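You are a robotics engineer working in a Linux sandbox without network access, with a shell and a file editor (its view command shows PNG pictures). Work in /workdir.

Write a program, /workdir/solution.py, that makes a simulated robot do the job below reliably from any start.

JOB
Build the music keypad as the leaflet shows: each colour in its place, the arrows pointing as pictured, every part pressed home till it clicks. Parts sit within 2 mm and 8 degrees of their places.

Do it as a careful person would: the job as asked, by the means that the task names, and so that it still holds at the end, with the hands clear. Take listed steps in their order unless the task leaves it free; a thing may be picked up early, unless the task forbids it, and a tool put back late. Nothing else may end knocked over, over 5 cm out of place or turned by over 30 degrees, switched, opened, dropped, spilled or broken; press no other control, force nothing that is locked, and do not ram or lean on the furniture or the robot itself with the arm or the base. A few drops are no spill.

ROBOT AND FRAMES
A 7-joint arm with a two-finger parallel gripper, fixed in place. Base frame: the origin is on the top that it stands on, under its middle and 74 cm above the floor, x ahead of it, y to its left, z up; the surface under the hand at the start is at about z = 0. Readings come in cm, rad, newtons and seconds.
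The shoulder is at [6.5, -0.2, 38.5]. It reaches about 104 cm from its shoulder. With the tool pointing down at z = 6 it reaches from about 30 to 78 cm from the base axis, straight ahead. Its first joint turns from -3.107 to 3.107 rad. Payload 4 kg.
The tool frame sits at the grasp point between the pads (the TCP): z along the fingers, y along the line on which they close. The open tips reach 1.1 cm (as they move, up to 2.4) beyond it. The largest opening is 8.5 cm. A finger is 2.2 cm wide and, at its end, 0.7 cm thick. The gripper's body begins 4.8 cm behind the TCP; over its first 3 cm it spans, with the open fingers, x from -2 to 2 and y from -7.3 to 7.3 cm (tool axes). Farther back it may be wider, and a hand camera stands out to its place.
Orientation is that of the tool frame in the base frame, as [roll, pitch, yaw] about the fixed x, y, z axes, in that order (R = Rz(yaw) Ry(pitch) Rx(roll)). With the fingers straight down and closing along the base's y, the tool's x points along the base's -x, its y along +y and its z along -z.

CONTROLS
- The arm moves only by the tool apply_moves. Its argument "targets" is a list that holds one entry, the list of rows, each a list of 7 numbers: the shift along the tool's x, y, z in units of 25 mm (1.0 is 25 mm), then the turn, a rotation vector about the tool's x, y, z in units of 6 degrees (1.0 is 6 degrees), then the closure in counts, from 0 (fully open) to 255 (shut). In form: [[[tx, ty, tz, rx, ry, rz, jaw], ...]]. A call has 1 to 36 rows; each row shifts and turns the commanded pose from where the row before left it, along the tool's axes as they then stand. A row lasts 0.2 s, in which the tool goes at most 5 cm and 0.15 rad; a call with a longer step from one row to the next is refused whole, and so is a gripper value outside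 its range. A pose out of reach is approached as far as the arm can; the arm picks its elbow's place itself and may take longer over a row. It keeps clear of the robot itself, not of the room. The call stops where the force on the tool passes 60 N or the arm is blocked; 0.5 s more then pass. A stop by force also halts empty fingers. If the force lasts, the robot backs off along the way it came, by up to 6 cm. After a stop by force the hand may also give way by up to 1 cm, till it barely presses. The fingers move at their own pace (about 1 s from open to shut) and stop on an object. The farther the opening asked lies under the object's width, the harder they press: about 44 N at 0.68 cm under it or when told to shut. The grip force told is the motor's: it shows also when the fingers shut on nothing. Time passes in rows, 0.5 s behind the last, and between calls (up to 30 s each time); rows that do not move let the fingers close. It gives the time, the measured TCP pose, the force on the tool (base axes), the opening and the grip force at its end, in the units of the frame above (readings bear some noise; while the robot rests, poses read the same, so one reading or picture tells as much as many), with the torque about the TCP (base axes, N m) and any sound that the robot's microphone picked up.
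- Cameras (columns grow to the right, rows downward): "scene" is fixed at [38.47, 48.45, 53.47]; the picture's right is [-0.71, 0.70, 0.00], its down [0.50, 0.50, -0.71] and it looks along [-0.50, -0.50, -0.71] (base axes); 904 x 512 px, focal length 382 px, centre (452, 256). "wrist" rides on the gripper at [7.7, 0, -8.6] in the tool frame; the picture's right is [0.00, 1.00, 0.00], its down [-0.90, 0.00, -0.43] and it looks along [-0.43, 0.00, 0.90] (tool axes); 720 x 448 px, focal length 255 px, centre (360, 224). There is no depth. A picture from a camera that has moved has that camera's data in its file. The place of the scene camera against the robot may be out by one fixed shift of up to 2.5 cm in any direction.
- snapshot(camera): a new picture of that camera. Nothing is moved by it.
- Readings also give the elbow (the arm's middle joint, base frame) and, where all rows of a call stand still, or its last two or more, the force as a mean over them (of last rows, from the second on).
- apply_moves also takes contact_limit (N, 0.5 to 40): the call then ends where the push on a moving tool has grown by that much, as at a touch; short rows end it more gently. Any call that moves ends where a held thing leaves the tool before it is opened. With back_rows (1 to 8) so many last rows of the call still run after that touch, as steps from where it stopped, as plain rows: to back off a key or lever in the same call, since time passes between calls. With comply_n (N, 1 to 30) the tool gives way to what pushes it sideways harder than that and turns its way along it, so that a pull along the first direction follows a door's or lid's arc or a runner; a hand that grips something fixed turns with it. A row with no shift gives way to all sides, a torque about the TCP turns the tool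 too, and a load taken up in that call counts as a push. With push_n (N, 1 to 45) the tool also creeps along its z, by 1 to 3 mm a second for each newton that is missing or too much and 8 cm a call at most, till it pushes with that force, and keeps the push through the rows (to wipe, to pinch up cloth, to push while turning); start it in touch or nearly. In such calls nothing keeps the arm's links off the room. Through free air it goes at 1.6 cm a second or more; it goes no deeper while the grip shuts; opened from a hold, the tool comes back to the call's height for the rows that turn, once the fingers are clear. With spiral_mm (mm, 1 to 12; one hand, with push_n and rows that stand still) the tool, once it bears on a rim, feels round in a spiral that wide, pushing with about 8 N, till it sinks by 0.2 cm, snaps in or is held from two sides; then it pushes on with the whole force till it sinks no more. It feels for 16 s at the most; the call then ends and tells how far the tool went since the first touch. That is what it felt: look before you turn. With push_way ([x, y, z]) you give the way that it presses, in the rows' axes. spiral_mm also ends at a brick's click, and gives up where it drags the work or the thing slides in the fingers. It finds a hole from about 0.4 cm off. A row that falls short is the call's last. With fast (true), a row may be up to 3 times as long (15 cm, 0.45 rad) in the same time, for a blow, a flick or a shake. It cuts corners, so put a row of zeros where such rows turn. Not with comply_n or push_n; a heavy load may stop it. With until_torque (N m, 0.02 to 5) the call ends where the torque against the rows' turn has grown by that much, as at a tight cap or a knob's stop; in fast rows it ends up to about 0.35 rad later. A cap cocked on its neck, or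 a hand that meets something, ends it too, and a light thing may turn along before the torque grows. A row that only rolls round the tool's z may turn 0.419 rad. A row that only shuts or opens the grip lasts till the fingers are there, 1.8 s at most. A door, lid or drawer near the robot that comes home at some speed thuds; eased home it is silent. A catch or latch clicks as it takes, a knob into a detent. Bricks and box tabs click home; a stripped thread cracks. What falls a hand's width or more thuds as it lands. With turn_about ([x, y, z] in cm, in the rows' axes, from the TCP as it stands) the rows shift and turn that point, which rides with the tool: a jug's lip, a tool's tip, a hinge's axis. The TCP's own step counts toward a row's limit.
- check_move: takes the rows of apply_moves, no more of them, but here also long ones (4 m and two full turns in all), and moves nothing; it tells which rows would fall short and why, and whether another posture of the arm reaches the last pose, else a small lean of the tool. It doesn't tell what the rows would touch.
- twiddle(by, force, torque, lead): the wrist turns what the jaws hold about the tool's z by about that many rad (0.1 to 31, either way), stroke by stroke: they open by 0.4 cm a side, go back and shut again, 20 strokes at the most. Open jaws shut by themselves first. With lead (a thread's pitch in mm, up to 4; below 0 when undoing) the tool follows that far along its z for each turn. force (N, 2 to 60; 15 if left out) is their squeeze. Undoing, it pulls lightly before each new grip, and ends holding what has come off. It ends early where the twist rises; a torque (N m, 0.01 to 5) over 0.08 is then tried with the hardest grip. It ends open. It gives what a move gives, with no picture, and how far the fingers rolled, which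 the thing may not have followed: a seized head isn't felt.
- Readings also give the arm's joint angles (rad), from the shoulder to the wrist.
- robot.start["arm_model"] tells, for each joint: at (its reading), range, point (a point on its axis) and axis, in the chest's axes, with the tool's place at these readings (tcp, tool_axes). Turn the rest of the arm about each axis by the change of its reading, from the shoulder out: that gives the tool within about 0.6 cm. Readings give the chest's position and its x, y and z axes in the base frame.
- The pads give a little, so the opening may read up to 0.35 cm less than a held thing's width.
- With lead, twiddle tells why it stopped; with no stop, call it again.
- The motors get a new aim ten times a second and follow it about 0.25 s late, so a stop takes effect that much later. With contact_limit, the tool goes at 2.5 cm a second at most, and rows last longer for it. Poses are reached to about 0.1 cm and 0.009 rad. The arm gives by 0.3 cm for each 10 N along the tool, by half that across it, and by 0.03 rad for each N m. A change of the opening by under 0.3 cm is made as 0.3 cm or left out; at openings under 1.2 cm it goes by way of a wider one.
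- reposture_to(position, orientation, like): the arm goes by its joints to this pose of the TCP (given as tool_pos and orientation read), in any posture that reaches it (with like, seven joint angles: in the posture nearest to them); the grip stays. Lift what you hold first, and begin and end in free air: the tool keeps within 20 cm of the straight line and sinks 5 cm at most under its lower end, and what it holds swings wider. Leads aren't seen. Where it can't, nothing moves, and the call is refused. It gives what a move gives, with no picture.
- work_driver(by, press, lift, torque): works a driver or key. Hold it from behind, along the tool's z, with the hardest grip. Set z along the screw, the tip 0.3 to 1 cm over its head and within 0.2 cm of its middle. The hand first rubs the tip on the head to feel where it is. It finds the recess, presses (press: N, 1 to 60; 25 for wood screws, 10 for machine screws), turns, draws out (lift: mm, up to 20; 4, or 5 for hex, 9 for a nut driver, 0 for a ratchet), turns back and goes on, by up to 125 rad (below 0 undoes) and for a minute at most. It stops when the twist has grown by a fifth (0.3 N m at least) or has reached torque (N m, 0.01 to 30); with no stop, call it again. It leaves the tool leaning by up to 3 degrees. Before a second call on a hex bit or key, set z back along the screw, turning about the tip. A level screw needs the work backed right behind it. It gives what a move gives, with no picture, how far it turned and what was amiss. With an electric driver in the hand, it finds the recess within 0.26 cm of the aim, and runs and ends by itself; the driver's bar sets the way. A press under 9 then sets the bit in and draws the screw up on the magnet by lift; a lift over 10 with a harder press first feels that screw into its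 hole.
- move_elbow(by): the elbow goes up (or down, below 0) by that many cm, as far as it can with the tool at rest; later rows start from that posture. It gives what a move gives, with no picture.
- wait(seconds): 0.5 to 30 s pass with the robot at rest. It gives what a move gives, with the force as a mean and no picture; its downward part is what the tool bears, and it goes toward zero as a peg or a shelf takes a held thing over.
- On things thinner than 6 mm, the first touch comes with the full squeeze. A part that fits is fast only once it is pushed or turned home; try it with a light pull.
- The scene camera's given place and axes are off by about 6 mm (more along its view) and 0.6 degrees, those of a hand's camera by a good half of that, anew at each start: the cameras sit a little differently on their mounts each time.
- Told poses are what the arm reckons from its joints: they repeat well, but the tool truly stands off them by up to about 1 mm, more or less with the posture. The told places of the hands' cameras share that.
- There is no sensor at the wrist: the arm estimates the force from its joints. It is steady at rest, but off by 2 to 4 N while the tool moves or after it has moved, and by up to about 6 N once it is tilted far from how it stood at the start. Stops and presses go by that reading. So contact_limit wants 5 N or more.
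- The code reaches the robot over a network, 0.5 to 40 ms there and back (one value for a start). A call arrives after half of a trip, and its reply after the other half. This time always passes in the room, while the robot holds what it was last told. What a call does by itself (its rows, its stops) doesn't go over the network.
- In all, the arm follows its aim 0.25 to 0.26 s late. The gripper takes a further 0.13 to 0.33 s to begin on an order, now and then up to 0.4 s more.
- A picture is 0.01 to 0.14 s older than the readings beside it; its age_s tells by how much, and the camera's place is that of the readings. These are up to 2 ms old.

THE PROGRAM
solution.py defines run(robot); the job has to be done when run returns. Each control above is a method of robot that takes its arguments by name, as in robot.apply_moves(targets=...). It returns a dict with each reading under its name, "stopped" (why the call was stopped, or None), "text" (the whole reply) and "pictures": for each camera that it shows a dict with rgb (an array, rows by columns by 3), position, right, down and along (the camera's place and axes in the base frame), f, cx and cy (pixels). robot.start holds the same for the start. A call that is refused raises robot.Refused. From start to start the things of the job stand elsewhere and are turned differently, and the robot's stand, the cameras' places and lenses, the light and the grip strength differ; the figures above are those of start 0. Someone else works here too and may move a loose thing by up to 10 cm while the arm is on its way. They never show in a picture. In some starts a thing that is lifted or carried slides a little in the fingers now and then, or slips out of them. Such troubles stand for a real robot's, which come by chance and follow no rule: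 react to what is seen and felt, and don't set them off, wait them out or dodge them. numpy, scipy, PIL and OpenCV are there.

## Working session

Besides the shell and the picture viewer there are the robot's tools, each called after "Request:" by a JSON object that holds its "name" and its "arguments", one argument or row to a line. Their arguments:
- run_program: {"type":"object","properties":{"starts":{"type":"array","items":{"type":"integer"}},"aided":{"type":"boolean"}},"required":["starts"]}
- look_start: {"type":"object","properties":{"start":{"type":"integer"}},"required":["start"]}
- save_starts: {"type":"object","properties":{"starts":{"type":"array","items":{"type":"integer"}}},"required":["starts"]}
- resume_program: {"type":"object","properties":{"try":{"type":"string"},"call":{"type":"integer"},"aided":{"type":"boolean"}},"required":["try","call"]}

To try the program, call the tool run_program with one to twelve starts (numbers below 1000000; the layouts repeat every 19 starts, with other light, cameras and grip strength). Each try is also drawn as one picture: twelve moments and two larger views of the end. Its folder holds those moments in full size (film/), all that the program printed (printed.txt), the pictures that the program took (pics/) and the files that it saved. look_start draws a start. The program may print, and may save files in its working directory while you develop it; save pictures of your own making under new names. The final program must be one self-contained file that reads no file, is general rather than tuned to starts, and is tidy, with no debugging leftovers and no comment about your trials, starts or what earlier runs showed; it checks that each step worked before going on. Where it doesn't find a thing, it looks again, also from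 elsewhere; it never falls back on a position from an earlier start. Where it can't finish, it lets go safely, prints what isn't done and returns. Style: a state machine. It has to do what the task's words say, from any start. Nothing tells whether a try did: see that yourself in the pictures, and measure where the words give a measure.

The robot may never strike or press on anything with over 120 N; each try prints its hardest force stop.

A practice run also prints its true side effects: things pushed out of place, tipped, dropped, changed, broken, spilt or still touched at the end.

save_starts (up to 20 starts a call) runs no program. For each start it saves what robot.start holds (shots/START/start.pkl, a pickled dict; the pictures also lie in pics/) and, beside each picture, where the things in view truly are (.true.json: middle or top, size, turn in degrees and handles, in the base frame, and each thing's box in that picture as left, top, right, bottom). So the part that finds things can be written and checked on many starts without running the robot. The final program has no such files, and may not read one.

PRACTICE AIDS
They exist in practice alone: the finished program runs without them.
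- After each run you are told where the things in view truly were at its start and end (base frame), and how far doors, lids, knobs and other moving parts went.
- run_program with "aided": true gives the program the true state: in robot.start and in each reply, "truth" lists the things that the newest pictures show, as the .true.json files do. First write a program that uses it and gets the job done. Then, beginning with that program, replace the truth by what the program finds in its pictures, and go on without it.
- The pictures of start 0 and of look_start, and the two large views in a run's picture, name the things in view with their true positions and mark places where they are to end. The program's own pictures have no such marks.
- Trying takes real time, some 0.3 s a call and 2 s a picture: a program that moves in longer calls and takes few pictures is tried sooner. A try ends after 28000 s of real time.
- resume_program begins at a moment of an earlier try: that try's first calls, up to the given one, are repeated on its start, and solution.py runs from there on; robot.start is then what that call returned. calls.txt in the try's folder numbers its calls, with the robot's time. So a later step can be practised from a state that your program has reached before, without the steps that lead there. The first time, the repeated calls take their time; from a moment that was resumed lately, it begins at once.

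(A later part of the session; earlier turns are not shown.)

```bash
cd /workdir && cat src/f_parts.py src/g_plan.py
```

```text
# --------------------------------------------------------------------------------- the parts

PLAY = [np.array([(-0.245, -0.37), (0.37, 0), (-0.245, 0.37)])]
SKIP = [np.array([(-0.357, -0.33), (0.19, 0), (-0.357, 0.33)]), SQUARE * (0.063, 0.33) + (0.297, 0)]
BACK = [-outline for outline in SKIP]
RECORD = [CIRCLE * 0.325]


@dataclass
class Kind:
    """What the parts of one sort have in common."""
    seat: float             # height of its foot when it is home
    entry: float            # how far above that it can first touch the case
    entered: float          # how far above that it is known to have found its way in
    width: float
    grip: float             # height of the finger tips above its foot while it is fitted
    band: tuple             # where the pads hold well: half its length, from and to which height
    faces: int              # ways round in which it can be gripped
    rests: tuple            # tilts at which it can lie, in degrees
    landings: tuple         # tilts at which it may be let go
    drop: float             # how far above the table it may be let go


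SWITCH = Kind(0.9, 0.8, 0.42, 1.56, 0.56, (0.7, 0.82, 0.88), 4, (0, 34, 77, 112, 138, 180), (0, 34, 77), 0.0)
CAP = Kind(2.37, 0.35, 0.28, 1.8, 0.25, (0.7, 0.1, 0.7), 4, (0, 101, 180), (0, 25, 101), 0.25)
KNOB = Kind(1.7, 1.1, 0.3, 2.2, 0.5, (0.1, 0.3, 1.5), 24, (0, 90, 180), (0, 20, 90), 0.25)


@dataclass(eq=False)
class Part:
    name: str
    colour: str
    kind: Kind
    shape: Shape
    x: float                # its place along the case
    turns: int              # ways round in which it may sit
    pose: np.ndarray = None
    clicked: bool = False
    home: bool = False

    def seat(self, case):
        return case @ shift(self.x, 0, self.kind.seat)

    def middle(self):
        return np.array([0, 0, self.shape.corners[:, 2].max() / 2])

    def lowest(self, pose):
        return apply(pose, self.shape.corners)[:, 2].min()


def leaflet_parts():
    """The parts in the leaflet's order; the case's x runs toward the knob."""
    parts = [Part(f'{colour} switch', colour, SWITCH, switch_shape(), x, 4)
             for colour, x in zip(('blue', 'red', 'yellow', 'green'), SOCKETS)]
    return parts + [Part('teal cap', 'teal', CAP, cap_shape(BACK), SOCKETS[0], 1),
                    Part('white cap', 'grey', CAP, cap_shape(PLAY, PALE), SOCKETS[1], 1),
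                    Part('pink cap', 'pink', CAP, cap_shape(RECORD), SOCKETS[2], 4),
                    Part('orange cap', 'orange', CAP, cap_shape(SKIP), SOCKETS[3], 1),
                    Part('knob', 'grey', KNOB, knob_shape(), SHAFT, 24)]


def tilt(pose):
    return np.arccos(np.clip(pose[2, 2], -1, 1))


def triangulate(views, pixels):
    rays = [unit(view.camera[:3, :3] @ np.r_[pixel - view.centre, view.focal])
            for view, pixel in zip(views, pixels)]
    across = [np.eye(3) - np.outer(ray, ray) for ray in rays]
    return np.linalg.solve(sum(across), sum(matrix @ view.eye for matrix, view in zip(across, views)))


class Patch:
    """The square of a view around a point, with each pixel's evidence for each paint."""

    def __init__(self, view, colour, point):
        self.view = view
        self.size = 2 * int(2.0 * view.scale(point))
        self.play = self.size // 5
        self.corner = np.round(view.project(point)) - self.size // 2
        steps = np.arange(-self.play, self.size + self.play)
        pixels = self.corner + np.dstack(np.meshgrid(steps, steps))
        free = view.sample(view.free, pixels)
        gloss = np.maximum(view.loose('grey'), ramp(view.light, 0.2, 0.15) * (1 - view.keypad))
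        own = np.maximum(view.loose(colour), 0.62 * gloss)
        off_keypad = 1 - view.keypad
        black = np.max([ramp(-view.light, 0.9, 0.6), view.colour['dark'], view.colour['grey']], 0)
        maps = {OWN: own - (1 - own) * (0.4 + 0.6 * off_keypad),
                DARK: (black * (1 - 0.7 * view.colour[colour]) - 0.5) * off_keypad,
                PALE: (0.9 * (1 - view.colour['wood']) - 0.1) * off_keypad}
        self.evidence = {paint: view.sample(image, pixels) * free for paint, image in maps.items()}
        coloured = view.sample(view.loose(colour), pixels) * free
        self.total = max(coloured.sum(), 1.8 * view.scale(point) ** 2)
        inner = (slice(self.play, self.play + self.size),) * 2
        self.coloured = ndimage.minimum_filter(coloured, 3)[inner] > 0.5
        self.shades = view.sample(view.light, pixels)[inner][self.coloured]

    def scores(self, shape, pose):
        """How well the shape explains the patch, for each shift within the play."""
        _, paints = shape.draw(pose, self.view, self.corner, self.size)
        return sum(cv2.matchTemplate(evidence, (paints == paint).astype(np.float32), cv2.TM_CCORR)
                   for paint, evidence in self.evidence.items()) / self.total

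    def score(self, shape, pose):
        return self.scores(shape, pose)[self.play, self.play]

    def best(self, shape, pose):
        _, score, _, at = cv2.minMaxLoc(self.scores(shape, pose))
        return score, np.array(at) - self.play

    def shading(self, shape, pose):
        """The share of the light and shade on the coloured pixels that the faces account for."""
        if len(self.shades) < 10:
            return 0
        faces = shape.draw(pose, self.view, self.corner, self.size)[0][self.coloured]
        means = np.bincount(faces, self.shades) / np.maximum(np.bincount(faces), 1)
        return means[faces].var() / (self.shades.var() + 0.002)


def icon_match(shape, pose, views):
    """How well the dark print on a cap's top agrees with its icon, from -1 to 1."""
    axis = np.arange(-13, 14) * 0.04
    inked = np.zeros((len(axis), len(axis)), np.uint8)
    for mark in shape.marks:
        cv2.fillConvexPoly(inked, ((mark[:, 1::-1] / 0.04 + 13) * 16).round().astype(np.int32), 1, shift=4)
    face = apply(pose, level_grid(axis, axis, CAP_TOP))
    return np.mean([np.corrcoef(-view.sample(view.rgb, view.project(face)).sum(-1).ravel() + 1e-6 * inked.ravel(),
                                blur(inked.astype(np.float32), 1).ravel())[0, 1] for view in views])


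def bore_match(pose, views):
    """Above 0 where the views show a bore in the knob's lower end and none in its upper end."""
    votes, weights = 0, 0.2
    for view in views:
        facing = unit(view.eye - place(pose)) @ pose[:3, 2]
        rings = [ring(CIRCLE, radius, KNOB_TOP * (facing > 0)) for radius in (0.15, 0.7)]
        middle, rim = view.sample(view.light, view.project(apply(pose, rings)))
        bore = ramp(np.median(rim) - middle.mean(), 0.25, 0.3)
        weight = ramp(abs(facing), 0.3, 0.4)
        votes, weights = votes + weight * np.sign(facing) * (0.5 - bore), weights + weight
    return votes / weights


def settle(part, pose, views, others=(), reaches=(3, 2, 1.5, 1.2)):
    """Fits a part that lies still; it is held to its tilt, and to the table if it is near that."""
    lying = 0.1 < tilt(pose) < 3
    on_table = part.lowest(pose) < 0.35
    if on_table:
        pose = shift(z=-part.lowest(pose)) @ pose
    yaw = np.arctan2(pose[1, 2], pose[0, 2])
    sway = 0.0 if on_table else 0.05
    spin = 0.3 if lying or part.kind is not KNOB else 0.0
    slack = (1, 1, 0.05 if on_table else 1, sway, 0.05 if lying else sway, spin)
    return fit(part.shape, pose, views, slack, reaches, others, turn(z=yaw)[:3, :3])


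def sunk(part, pose, case):
    """How deep the part would reach into the table or into the case, the sockets aside."""
    x, y, z = apply(inverse(case) @ pose, part.shape.corners).T
    off_socket = np.maximum(abs(x[:, None] - SOCKETS).min(1), abs(y)) - 0.75
    inside = np.min([CASE_HALF[0] - abs(x), CASE_HALF[1] - abs(y), CASE_TOP - z, 3 * off_socket], 0)
    return max(0, inside.max(), -z.min())


def guesses(part, patches, point):
    """Rough poses for a part near the point: the likeliest for each way in which it can lie."""
    views = [patch.view for patch in patches]
    for rest in np.radians(part.kind.rests):
        whole = 360 if 0 < rest < np.pi else 360 / part.kind.faces
        poses = [shift(*point) @ turn(z=yaw) @ turn(y=rest) @ shift(*-part.middle())
                 for yaw in np.radians(np.arange(0, whole, 7.5))]
        matches = [[patch.best(part.shape, pose) for patch in patches] for pose in poses]
        scores = np.array([sum(score for score, _ in match) for match in matches])
        for quarter in range(0, len(poses), 12):
            near = (scores.argmax() + quarter + np.arange(-4, 5)) % len(poses)
            best = near[scores[near].argmax()]
            pixels = [view.project(point) + offset for view, (_, offset) in zip(views, matches[best])]
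            pose = shift(*triangulate(views, pixels) - point) @ poses[best]
            for k in range(4 if part.kind is CAP and rest == 0 else 1):
                yield pose @ turn(z=k * np.pi / 2)


def rate(part, pose, patches, keypad):
    """How well a pose agrees with the colours, the edges and the details in the views."""
    views = [patch.view for patch in patches]
    area = min(1.2, np.mean([patch.score(part.shape, pose) for patch in patches]))
    edges = np.mean([support(part.shape, pose, view, keypad) for view in views])
    if part.kind is SWITCH:
        details = 0.8 * np.mean([patch.shading(part.shape, pose) for patch in patches]) - 0.25
    elif part.kind is KNOB:
        details = bore_match(pose, views) - 0.4
    else:
        details = icon_match(part.shape, pose, views) - 0.6 if tilt(pose) < 0.5 else 0
    rate.last = round(np.degrees(tilt(pose))), area, edges, details
    return (area + edges + details) / 2 - 0.4 * max(0, sunk(part, pose, keypad[0][1]) - 0.2)


def estimate(part, views, point, keypad):
    """The pose of a part near the point, however it lies, and how sure that is."""
    patches = [Patch(view, part.colour, point) for view in views]
    expected = UP if part.pose is None else part.pose[:3, 2]
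    trials = [(0, None, None)]
    for guess in guesses(part, patches, point):
        with contextlib.suppress(Trouble):
            pose = settle(part, guess, views, keypad)
            trials.append((rate(part, pose, patches, keypad) + 0.03 * pose[:3, 2] @ expected, pose, rate.last))
    estimate.trials = sorted(trials, key=lambda trial: -trial[0])
    sure, pose, _ = max(trials, key=lambda trial: trial[0])
    return pose, sure


# ---------------------------------------------------------------------------------- planning

MAX_LEAN = np.radians(56)
JAW_PLAYS = (1.3, 0.7)      # how much wider than a part the jaws open to take it


def lean(pose):
    return np.arccos(np.clip(-pose[2, 2], -1, 1))


def hovering(pose):
    """The pose lifted straight up to the height at which the hand may travel."""
    return shift(z=max(0, TRAVEL_HEIGHT + 0.01 - pose[2, 3])) @ pose


def cheapest_first(choices):
    """Tuples that begin with a cost, in its order and without the impossible ones."""
    return sorted((choice for choice in choices if np.isfinite(choice[0])),
                  key=lambda choice: choice[0])


@dataclass
class Plan:
    """Where the hand takes a part, and where it lets go of it."""
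    grip: np.ndarray            # the tool's pose in the part's frame
    turned: np.ndarray          # which way round the part is taken
    opening: float
    release: np.ndarray = None  # the tool's pose where the part is set down; None if it is fitted
    rough: bool = False         # the grip is not square on the part's faces

    def pick(self, pose):
        return pose @ self.turned @ self.grip


def fitting_grips(kind):
    """Grips across the case that leave the part's foot free, a little off the seated neighbour."""
    for slant, side in itertools.product(np.radians((0, 8, -8, 16, -16, 24, -24)), (0, np.pi)):
        corner = np.sign(slant) * PAD_HALF
        low = shift(0.45, 0, kind.grip)
        if slant:
            low = shift(corner * np.exp(-abs(slant) / 0.3), 0, kind.grip - 0.08)
        tips = low @ turn(y=slant) @ shift(-corner) @ turn(z=side) @ DOWN
        yield tips @ shift(z=-tip_reach(kind.width))


@functools.cache
def turning_grip(part, slant, before, after):
    """A slanted grip that clears the table at both tilts of the part, behind the share it covers."""
    half, low, high = part.kind.band
    face = np.array([(x, 0, z) for x in np.linspace(-half, half, 9) for z in np.linspace(low, high, 5)])
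    tilts = [shift(z=-part.lowest(turn(y=angle))) @ turn(y=angle) for angle in (before, after)]
    best = 0, None
    for aside, depth in itertools.product(np.linspace(-1, 1, 11), np.arange(-0.3, 0.8, 0.05)):
        tips = shift(*part.middle()) @ turn(y=slant) @ DOWN @ shift(aside, 0, depth)
        ends = apply(tips, [(-PAD_HALF, 0, 0), (PAD_HALF, 0, 0)])
        gaps = [apply(lying, ends)[:, 2].min() for lying in tilts]
        if gaps[0] > 0.2 and gaps[1] > 0.15 - part.kind.drop:
            x, _, z = apply(inverse(tips), face).T
            covered = np.mean(ramp(-abs(x), -PAD_HALF, 0.3) * ramp(-z, 0, 0.3)) - 0.02 * abs(aside)
            if covered > best[0]:
                best = covered, tips @ shift(z=-tip_reach(part.kind.width))
    return best


class Planner:
    """Chooses poses that the arm can reach and at which the hand is clear of things."""

    def __init__(self, room, things, failed):
        self.room, self.things, self.failed = room, things, failed

    def effort(self, *poses):
        if any(lean(pose) > MAX_LEAN for pose in poses):
            return np.inf
        for pose, failed in itertools.product(poses, self.failed):
            if norm(place(pose) - place(failed)) < 1.5 and apart(pose, failed)[1] < 0.2:
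                return np.inf
        return max(strain(pose) for pose in poses) + 3 * lean(poses[0])

    def is_clear(self, low, high, width, blocks=()):
        poses = [low, *line(low, high, 1.0)]
        return clearance([*self.room, *blocks], poses, hand_balls(width)) > 0

    def viewpoint(self, point, ahead, distances, width, roll, roll_weight, unlike=()):
        """A pose whose camera sees the point, lying that far ahead of the fingers' line."""
        choices = []
        leans = [(slant, 0) for slant in (0, 0.3, 0.55, -0.25, -0.5)] + [(0, 0.4)] * (len(unlike) > 1)
        spread = 0.7 if len(unlike) > 1 else 0.33
        for distance, (slant, dip), spin in itertools.product(distances, leans, np.arange(-10, 11) / 4):
            pose = (shift(*point) @ turn(z=bearing(point)) @ turn(y=slant) @ turn(z=spin)
                    @ turn(y=dip) @ DOWN @ shift(-ahead, 0, -distance))
            eye = place(pose @ TOLD_MOUNT)
            cost = self.effort(pose) + 0.15 * distance + roll_weight * abs(spin - roll)
            for view in unlike:
                cost += 8 * max(0, 1 - norm(unit(eye - point) - unit(view.eye - point)) / spread)
            if pose[2, 3] > TRAVEL_HEIGHT - 1:
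                choices.append((cost, pose, eye))
        for _, pose, eye in cheapest_first(choices):
            if self.is_clear(pose, pose, width, self.things) and not hidden(point, eye, self.room[1:]):
                return pose
        raise NoView('no place to look from')

    def opening(self, pick, width):
        """How wide the jaws may open to take only a thing of that width; 0 if there is no room."""
        bulky = [block for block in self.things if block.half[0] > 0.4]
        between = np.vstack([pad_balls(0), pad_balls(width / 2)])
        if clearance([TABLE, *bulky], pick, between) > 0:
            for play in JAW_PLAYS:
                if self.is_clear(pick, backed_off(pick), width + play, self.things):
                    return width + play
        return 0

    def fitting(self, part, pose, case):
        """The easiest plan that takes the part straight to its seat, behind its cost."""
        choices = []
        for grip in fitting_grips(part.kind):
            seated = part.seat(case) @ grip
            cost = self.effort(seated, hovering(seated)) + 6 * lean(seated) - 0.2 * grip[0, 0]
            if np.isfinite(cost) and self.is_clear(seated, hovering(seated), part.kind.width + 1):
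                for k in range(part.turns):
                    turned = turn(z=2 * np.pi * k / part.turns)
                    pick = pose @ turned @ grip
                    if abs(pick[2, 1]) < 0.15:
                        choices.append((cost + self.effort(pick, backed_off(pick)), grip, turned))
        for cost, grip, turned in cheapest_first(choices):
            if opening := self.opening(pose @ turned @ grip, part.kind.width):
                return cost, Plan(grip, turned, opening)
        return np.inf, None

    def placings(self, part, grip, lying, spot):
        """Tool poses that set the part down on the spot as it is to lie, each behind its cost."""
        for yaw in np.arange(24) * np.pi / 12:
            pose = shift(*spot[:2], -part.lowest(lying)) @ turn(z=bearing(spot) + yaw) @ lying
            release = pose @ grip
            sideways = abs(np.sin(yaw)) * lean(release)
            yield self.effort(release, hovering(release)) + sideways, release

    def can_release(self, release):
        return self.is_clear(shift(z=0.6) @ release, hovering(release), 3.2, self.things)

    def turnings(self, part, pose):
        """Ways to take the part and tip it toward upright: cost, plan, and the tilts from and to."""
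        for k in range(part.kind.faces):
            turned = turn(z=2 * np.pi * k / part.kind.faces)
            if abs((pose @ turned)[2, 1]) > 0.15 or (k % (part.kind.faces // 4) and part.turns > 4
                                                     and not 0.5 < tilt(pose) < 2.6):
                continue
            before = round(float(np.arctan2(-(pose @ turned)[2, 0], pose[2, 2])), 2)
            goals = {(sign * after, 4 * after) for after in np.radians(part.kind.landings)
                     for sign in (1, -1) if after < max(0.1, abs(before) - 0.3)}
            goals |= {(before, 4 * abs(before) + 3)} if abs(before) > 0.1 else set()
            slants = {sign * angle for angle in np.radians((0, 15, 30, 38, 45, 52)) for sign in (1, -1)}
            for (after, still_to_do), slant in itertools.product(goals, slants):
                if abs(wrap(slant - before + after)) > MAX_LEAN:
                    continue
                covered, grip = turning_grip(part, slant - before, before, after)
                if covered > 0.3:
                    pick = pose @ turned @ grip
                    cost = self.effort(pick, backed_off(pick)) + still_to_do - 3 * covered
                    if np.isfinite(cost) and (opening := self.opening(pick, part.kind.width)):
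                        yield cost, Plan(grip, turned, opening), before, after

    def leads_on(self, part, pose, case):
        """Whether a part that is let go in that pose can then be fitted or tipped further."""
        angle = np.arctan2(-pose[2, 0], pose[2, 2])
        rest = min(np.radians(part.kind.rests), key=lambda rest: abs(rest - abs(angle)))
        pose = pose @ turn(y=np.sign(angle) * rest - angle)
        pose = shift(z=-part.lowest(pose)) @ pose
        return bool(self.fitting(part, pose, case)[1]) or any(
            abs(after) < abs(before) - 0.3 for _, _, before, after in self.turnings(part, pose))

    def moving(self, part, pose, case, spot):
        """The best plan that sets the part down on the spot, better placed for being fitted."""
        choices = [(cost + more, replace(plan, release=release))
                   for cost, plan, _, after in self.turnings(part, pose)
                   for more, release in self.placings(part, plan.grip, turn(y=after), spot)]
        plans = (plan for _, plan in cheapest_first(choices) if self.can_release(plan.release))
        plans = list(itertools.islice(plans, 120))
        for plan in plans:
            placed = plan.release @ inverse(plan.grip)
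            if self.leads_on(part, placed if tilt(placed) > 0.1 else placed @ inverse(plan.turned), case):
                return plan
        return plans[0] if plans else None

    def putting(self, part, grip, pose, spot):
        """A tool pose that sets the part down on the spot, tilted as it is in the given pose."""
        lying = shift(*-place(pose)) @ pose
        for _, release in cheapest_first(self.placings(part, grip, lying, spot)):
            if self.can_release(release):
                return release
        raise Trouble(f'no way to set the {part.name} down')

    def clearing(self, part, pose, spot):
        """A plan that takes a hemmed-in or crooked part by any two sides, to set it down free."""
        centre = apply(pose, part.middle())
        corners = apply(pose, part.shape.corners) - centre
        choices = []
        for yaw, slant in itertools.product(np.arange(24) * np.pi / 12, (0, 0.3, -0.3, 0.6, -0.6)):
            axes = turn(z=yaw) @ turn(y=slant) @ DOWN
            across = corners @ axes[:3, 1]
            width = np.ptp(across)
            middle = shift(*centre) @ axes @ shift(0, across.min() + width / 2, -tip_reach(width))
            cost = self.effort(middle, backed_off(middle)) + 2 * width
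            for aside, depth in itertools.product(np.arange(-3, 4) * 0.35, np.arange(-1, 5) * 0.16):
                pick = middle @ shift(aside, 0, depth)
                choices.append((cost + 3 * aside ** 2 - 6 * min(depth, 0.5), pick, max(width, 1.6)))
        for _, pick, width in cheapest_first(choices):
            if opening := self.opening(pick, width):
                grip = inverse(pose) @ pick
                return Plan(grip, np.eye(4), opening, self.putting(part, grip, pose, spot), rough=True)
        self.failed.clear()
        raise Trouble(f'no way to take the {part.name}')
```

```bash
cd /workdir && sed -n 1,330p src/h_job.py
```

```text
# ------------------------------------------------------------------------- the state machine

SURVEY_HEIGHT, SURVEY_RADIUS = 35.0, 36.0   # above the leaflet and short of the wall
WORK_MIDDLE = (5, -29, 0)                   # in the leaflet's frame
TOUCH = 6.5                                 # newtons that count as a touch
FULL_PRESS = 50.0
SURE = 0.45                                 # from this match on, a pose is believed
MAX_TROUBLES = 24                           # for each part


class Job:
    """Each state is a method that returns the next state."""

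    def __init__(self, robot):
        self.robot, self.arm = robot, Arm(robot)
        self.parts = leaflet_parts()
        self.room = [TABLE, *STAND]
        self.mount, self.calibrated = np.eye(4), False
        self.wood = self.leaflet = self.case = None
        self.overviews, self.spots = [], []
        self.failed = []                # tool poses that did not work for this part
        self.part = self.plan = None
        self.views = []                 # the close views of the part
        self.held = None                # the part's pose in the tool frame
        self.vague = False              # the part's pose is known only roughly
        self.hold_width = 0.0
        self.loose = False              # the part did not go home under the fingers
        self.troubles = self.moves = self.misses = self.slides = self.inspections = 0

    def run(self):
        state = self.survey
        while state:
            try:
                state = state()
            except (Trouble, self.robot.Refused) as trouble:
                print(f'{state.__name__}: {trouble}')
                self.troubles += 1
                state = None if state == self.give_up else self.recover
            if state and self.troubles > MAX_TROUBLES + 2 * self.holding():
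                state = self.give_up
        missing = [part.name for part in self.parts if not part.home]
        print('Not fitted: ' + ', '.join(missing) if missing else 'The keypad is built.')

    # ---- what the states share

    def picture(self):
        reply = self.robot.snapshot(camera='wrist')
        self.arm.listen(reply)
        view = View(reply['pictures']['wrist'], self.arm.width)
        view.set_mount(self.mount)
        view.mask_hand(3 if self.calibrated else 12)
        return view

    def look(self):
        view = self.picture()
        view.sort_colours(self.wood)
        if self.calibrated:
            view.mask_keypad(self.case, self.seated())
        self.note_spots(view)
        return view

    def in_sight(self, view, point):
        return on_table(self.leaflet, point) and not hidden(point, view.eye, self.room[1:-1])

    def note_spots(self, view):
        """Replaces what is known of the loose parts wherever the view shows the table."""
        def shown(point):
            around = view.project(point + 1.5 * np.c_[SQUARE, np.zeros(4)])
            return view.sample(view.free, around).min() > 0.9 and self.in_sight(view, point)

        wanted = {part.colour for part in self.parts if not part.home}
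        fresh = [spot for colour in wanted for spot in find_spots(view, colour) if self.in_sight(view, spot.point)]
        if self.held is not None:
            in_hand = view.project(place(view.tool @ self.held))
            fresh = [spot for spot in fresh if norm(view.project(spot.point) - in_hand) > 30]
        for spot in fresh:
            spot.range = norm(spot.point - view.eye)
        for old in self.spots:
            again = [spot for spot in fresh if spot.colour == old.colour and norm(spot.point - old.point) < 2.5]
            if again and old.range < 0.6 * again[0].range:
                again[0].point, again[0].range = old.point, old.range
            if not again and old.colour in wanted and not (shown(old.point) and norm(old.point - view.eye) < 60):
                fresh.append(old)
        self.spots = fresh

    def on_case(self, point, margin=0.0):
        return self.case is not None and (abs(apply(inverse(self.case), point)[:2]) < np.add(CASE_HALF, margin)).all()

    def seated(self, case=None):
        case = self.case if case is None else case
        return [(part.shape, part.seat(case)) for part in self.parts if part.home]

    def keypad(self):
        """The shapes and poses of the case and of what is seated in it."""
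        return [(CASE, self.case), *self.seated()]

    def is_neighbour(self, spot):
        """Whether a spot is a loose thing other than the part that is being worked on."""
        if self.on_case(spot.point) or spot.score < 0.5:
            return False
        if self.part is None or self.part.pose is None:
            return True
        gap = norm(spot.point - apply(self.part.pose, self.part.middle()))
        return gap > (1.9 if spot.colour in (self.part.colour, 'grey') else 1.3)

    def planner(self):
        things = [Block(shift(*spot.point), (0.55, 0.55, 0.3), 0.6)
                  for spot in self.spots if self.is_neighbour(spot)]
        if self.case is not None:
            things.append(Block(self.case, (*CASE_HALF, CASE_TOP), 0.03))
            things.append(Block(self.case @ shift(SHAFT), (0.3, 0.3, SHAFT_TOP), 0.0))
            for shape, seat in self.seated():
                for solid in shape.solids[-2:]:
                    (half, _, low), high = solid.low.max(0), solid.high[0, 2]
                    things.append(Block(seat @ shift(z=low), (half, half, high - low), 0.05))
        return Planner(self.room, things, self.failed)

    def go(self, goal):
        """Travels to the goal; where the arm falls short, once more from its plain posture."""
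        for again in (False, True):
            if again or (self.arm.twisted() and self.held is None):
                self.arm.untwist(bearing(apply(self.leaflet, WORK_MIDDLE)), self.room)
            try:
                return self.arm.travel(goal, self.room)
            except Trouble:
                if self.held is not None:
                    self.check_hold()
                if again or self.arm.reply['stopped']:
                    self.failed.append(goal)
                    raise

    def look_at(self, point, ahead, distances, roll=None, unlike=()):
        wish = (to_polar(self.arm.aim)[3], 0.3) if roll is None else (roll, 3.0)
        width = self.arm.width if self.held is not None else 3.2
        if self.held is None:
            self.arm.set_jaws(width)
        self.go(self.planner().viewpoint(point, ahead, distances, width, *wish, unlike))
        return self.look()

    def look_around(self, near=None):
        """Views of the surroundings of a point, low ones first, and then of the whole table."""
        points = [apply(self.leaflet, (x, y, 0)) for y in (-22, -42) for x in (5, -20, 30)]
        points.sort(key=lambda point: norm(point - (place(self.arm.pose) if near is None else near)))
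        high = (17 + 2 * (self.troubles % 4), 30)
        looks = [] if near is None else [(near * (1, 1, 0), distances) for distances in ((7.6, 12), high)]
        for point, distances in looks + [(point, high) for point in points]:
            for roll in (1.7, -1.7) if to_polar(self.arm.aim)[3] > 0 else (-1.7, 1.7):
                with contextlib.suppress(NoView):
                    yield self.look_at(point, distances[0] / 6, distances, roll)

    def holding(self):
        return self.arm.jaw > 250 and self.arm.width > 0.7

    def check_hold(self):
        if not self.holding():
            raise Trouble(f'the {self.part.name} slipped out')

    def lift(self):
        if self.arm.pose[2, 3] < TRAVEL_HEIGHT - 0.3:
            self.arm.straight(hovering(self.arm.aim))

    def let_go(self):
        """Takes the load off the tool, opens the jaws a little and lifts them."""
        arm = self.arm
        arm.follow([shift(z=0.02) @ arm.pose] * 2, pressing=True)
        width = max(arm.width, self.part.kind.width)
        arm.move_jaws(width + 0.9)
        self.held = None
        if arm.width < width + 0.4:
            arm.move_jaws(width + 1.3)
        self.lift()

    def touch_down(self, goal, beyond):
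        """Sinks slowly to the goal and a little beyond.  Tells whether something was met."""
        return not self.arm.straight(shift(z=-beyond) @ goal, 0.2, pressing=True, contact_limit=TOUCH)

    def bear_down(self, force):
        """Presses down in steps, till a click or till that force.  Tells whether it clicked."""
        arm = self.arm
        for _ in range(12):
            if arm.force[2] > (8 if self.clicked() else force - 4):
                break
            if not arm.follow([shift(z=-0.35) @ arm.aim] * 2, pressing=True):
                break
        return self.clicked()

    def clicked(self):
        return 'snap' in self.arm.heard or 'click' in self.arm.heard

    def case_in(self, view):
        """The case's pose in a view, wherever it lies, or None."""
        guess = guess_case(view, lambda point: self.in_sight(view, point))
        trials, rise = [], 0.1 if self.calibrated else 0.3
        for pose in () if guess is None else (guess, guess @ turn(z=np.pi)):
            with contextlib.suppress(Trouble):
                pose, _ = fit_case(pose, view, self.seated(pose), (8, 5, 3), 0.3)
                pose, seen = fit_case(pose, view, self.seated(pose), (2, 1.5), rise)
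                sockets = support(CASE, pose, view, self.seated(pose), FAINT)
                parts = sum(self.shows_home(view, part, pose) for part in self.parts if part.home)
                trials += [(sockets + parts, pose)] * bool(seen)
        sure, pose = max(trials, key=lambda trial: trial[0], default=(0, None))
        return pose if sure > 0.3 else None

    def track_case(self, view, nearer):
        """Measures the case anew.  Tells whether it is still about where it was."""
        try:
            pose, seen = fit_case(self.case, view, self.seated() + nearer)
        except Trouble:
            return False
        if seen:
            self.case = pose
        return seen

    def shows_home(self, view, part, case):
        """The share of a part's top that has its colour, with the part taken to be in its seat."""
        top = part.shape.solids[-2 if part.kind is SWITCH else -1].high * (0.8, 0.8, 1)
        return view.sample(view.colour[part.colour], view.project(apply(part.seat(case), top))).mean()

    def in_seat(self, part, pose):
        error = inverse(part.seat(self.case)) @ pose
        twist = wrap(heading(error) * part.turns) / part.turns
        return norm(place(error)[:2]) < 0.2 and abs(error[2, 3]) < 0.35 and max(tilt(error), abs(twist)) < 0.15

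    def seen_in_seat(self, part, view):
        """Whether the view shows the part in its seat: its edges, its colour and its icon."""
        others = [(shape, seat) for shape, seat in self.seated() if shape is not part.shape]
        slack = (0.2, 0.2, 0.08, 0, 0, 0.05)
        pose = fit(part.shape, part.seat(self.case), [view], slack, (3, 2, 1.5), others)
        shares = [support(part.shape, pose, view, others), self.shows_home(view, part, self.case)]
        if part.shape.marks:
            shares.append(icon_match(part.shape, pose, [view]))
        self.share = np.round(shares, 2), place(inverse(part.seat(self.case)) @ pose)
        return min(shares) > 0.4 and self.in_seat(part, pose)

    def has_slid(self, view):
        """Whether the opening or the view shows that the part has shifted in the fingers."""
        pose = fit(self.part.shape, view.tool @ self.held, [view], (0.3, 0.1, 0, 0, 0, 0),
                   (3, 2, 1.5, 1.2), axes=view.tool[:3, :3])
        offset = norm(place(pose) - place(view.tool @ self.held))
        self.seen = place(inverse(view.tool) @ pose) - place(self.held), support(self.part.shape, pose, view)
        return (offset > 0.14 or abs(self.arm.width - self.hold_width) > 0.08
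                or support(self.part.shape, pose, view) < 0.43)

    def free_spot(self):
        """A bare place on the table, in easy reach and near the hand."""
        choices = []
        for x, y in itertools.product(range(-28, 38, 2), range(-50, -17, 2)):
            point = apply(self.leaflet, (x, y, 0))
            gap = min([norm(spot.point - point) for spot in self.spots if self.is_neighbour(spot)], default=99)
            if gap < 5 or self.on_case(point, 5) or min(block.distance(point + 8 * UP) for block in STAND) < 12:
                continue
            disc = point + level_grid(*[np.linspace(-5.5, 5.5, 45)] * 2, 0)
            rough = []
            for view in self.overviews:
                pixels = view.project(disc)
                if view.sample(view.free, pixels).min() > 0.9 and not hidden(point, view.eye, STAND):
                    rough.append(np.ptp(view.sample(view.light, pixels)))
            choices.append((20 * max(0.25, np.median(rough) if rough else 0.6) + 0.5 * max(0, 8 - gap)
                            + 0.3 * abs(norm(point[:2] - BASE_AXIS) - 47)
                            + 0.08 * norm(point - place(self.case)), point))
        if not choices:
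            raise Trouble('no free place on the table')
        return min(choices, key=lambda choice: choice[0])[1]

    # ---- the states

    def survey(self):
        """Looks over the table from high up, for the leaflet and the loose things."""
        arm = self.arm
        arm.set_jaws(0)
        start = to_polar(arm.pose)
        side = 1 if arm.reply['joint angles'][6] > 0 else -1
        arm.straight(shift(z=SURVEY_HEIGHT - arm.pose[2, 3]) @ arm.aim, 4)
        inward = (SURVEY_RADIUS - start[1]) * np.array([np.cos(start[0]), np.sin(start[0])])
        arm.straight(shift(*inward) @ arm.aim, 4)
        arm.unfold([start[0], SURVEY_RADIUS, SURVEY_HEIGHT, 1.9 * side, 0, 0])

        def overview(toward, roll):
            arm.travel(from_polar([toward, SURVEY_RADIUS, SURVEY_HEIGHT, roll, 0, 0]), self.room)
            self.overviews.append(self.picture())
            if self.wood is not None:
                self.overviews[-1].sort_colours(self.wood)

        for roll in (1.9 * side, 0, -1.9 * side):
            overview(start[0], roll)
        self.wood = table_colour(self.overviews)
        for view in self.overviews:
            view.sort_colours(self.wood)
        votes, leaflet = find_leaflet(self.overviews)
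        for fallback in (0.0, 1.0, -1.0):
            if votes > 28:
                break
            for _ in range(2):
                overview(np.clip(bearing(place(leaflet)), -1.6, 1.6) if votes > 6 else fallback, -1.6 * side)
                side = -side
            side = -side
            votes, leaflet = find_leaflet(self.overviews)
        if votes < 12:
            raise Trouble('the leaflet is not in sight')
        self.leaflet, self.votes = leaflet, votes
        self.room = [TABLE, *STAND, *leaflet_blocks(leaflet)]
        for offset in (-0.3, 0.3):
            overview(bearing(apply(leaflet, WORK_MIDDLE)) + offset * side, -1.6 * side * np.sign(-offset))
        for view in self.overviews:
            self.note_spots(view)
        return self.find_case

    def find_case(self):
        self.troubles += 1
        self.relocate_case()
        if not self.calibrated:
            return self.calibrate
        return self.next_part if self.held is None else self.carry

    def relocate_case(self):
        """Finds the case from afar and measures it from near by."""
        known = self.overviews[::-1] if self.case is None else []
        for view in itertools.chain(known, self.look_around(None if self.case is None else place(self.case))):
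            guess = guess_case(view, lambda point: self.in_sight(view, point))
            if guess is None:
                continue
            distances = (10, 14, 19) if self.held is None else (6, 10, 14)
            pose = self.case_in(self.look_at(apply(guess, CASE_TOP * UP), 4, distances))
            if pose is not None:
                self.case = pose
                return
            self.case = guess
        raise Trouble('the case is not in sight')
```

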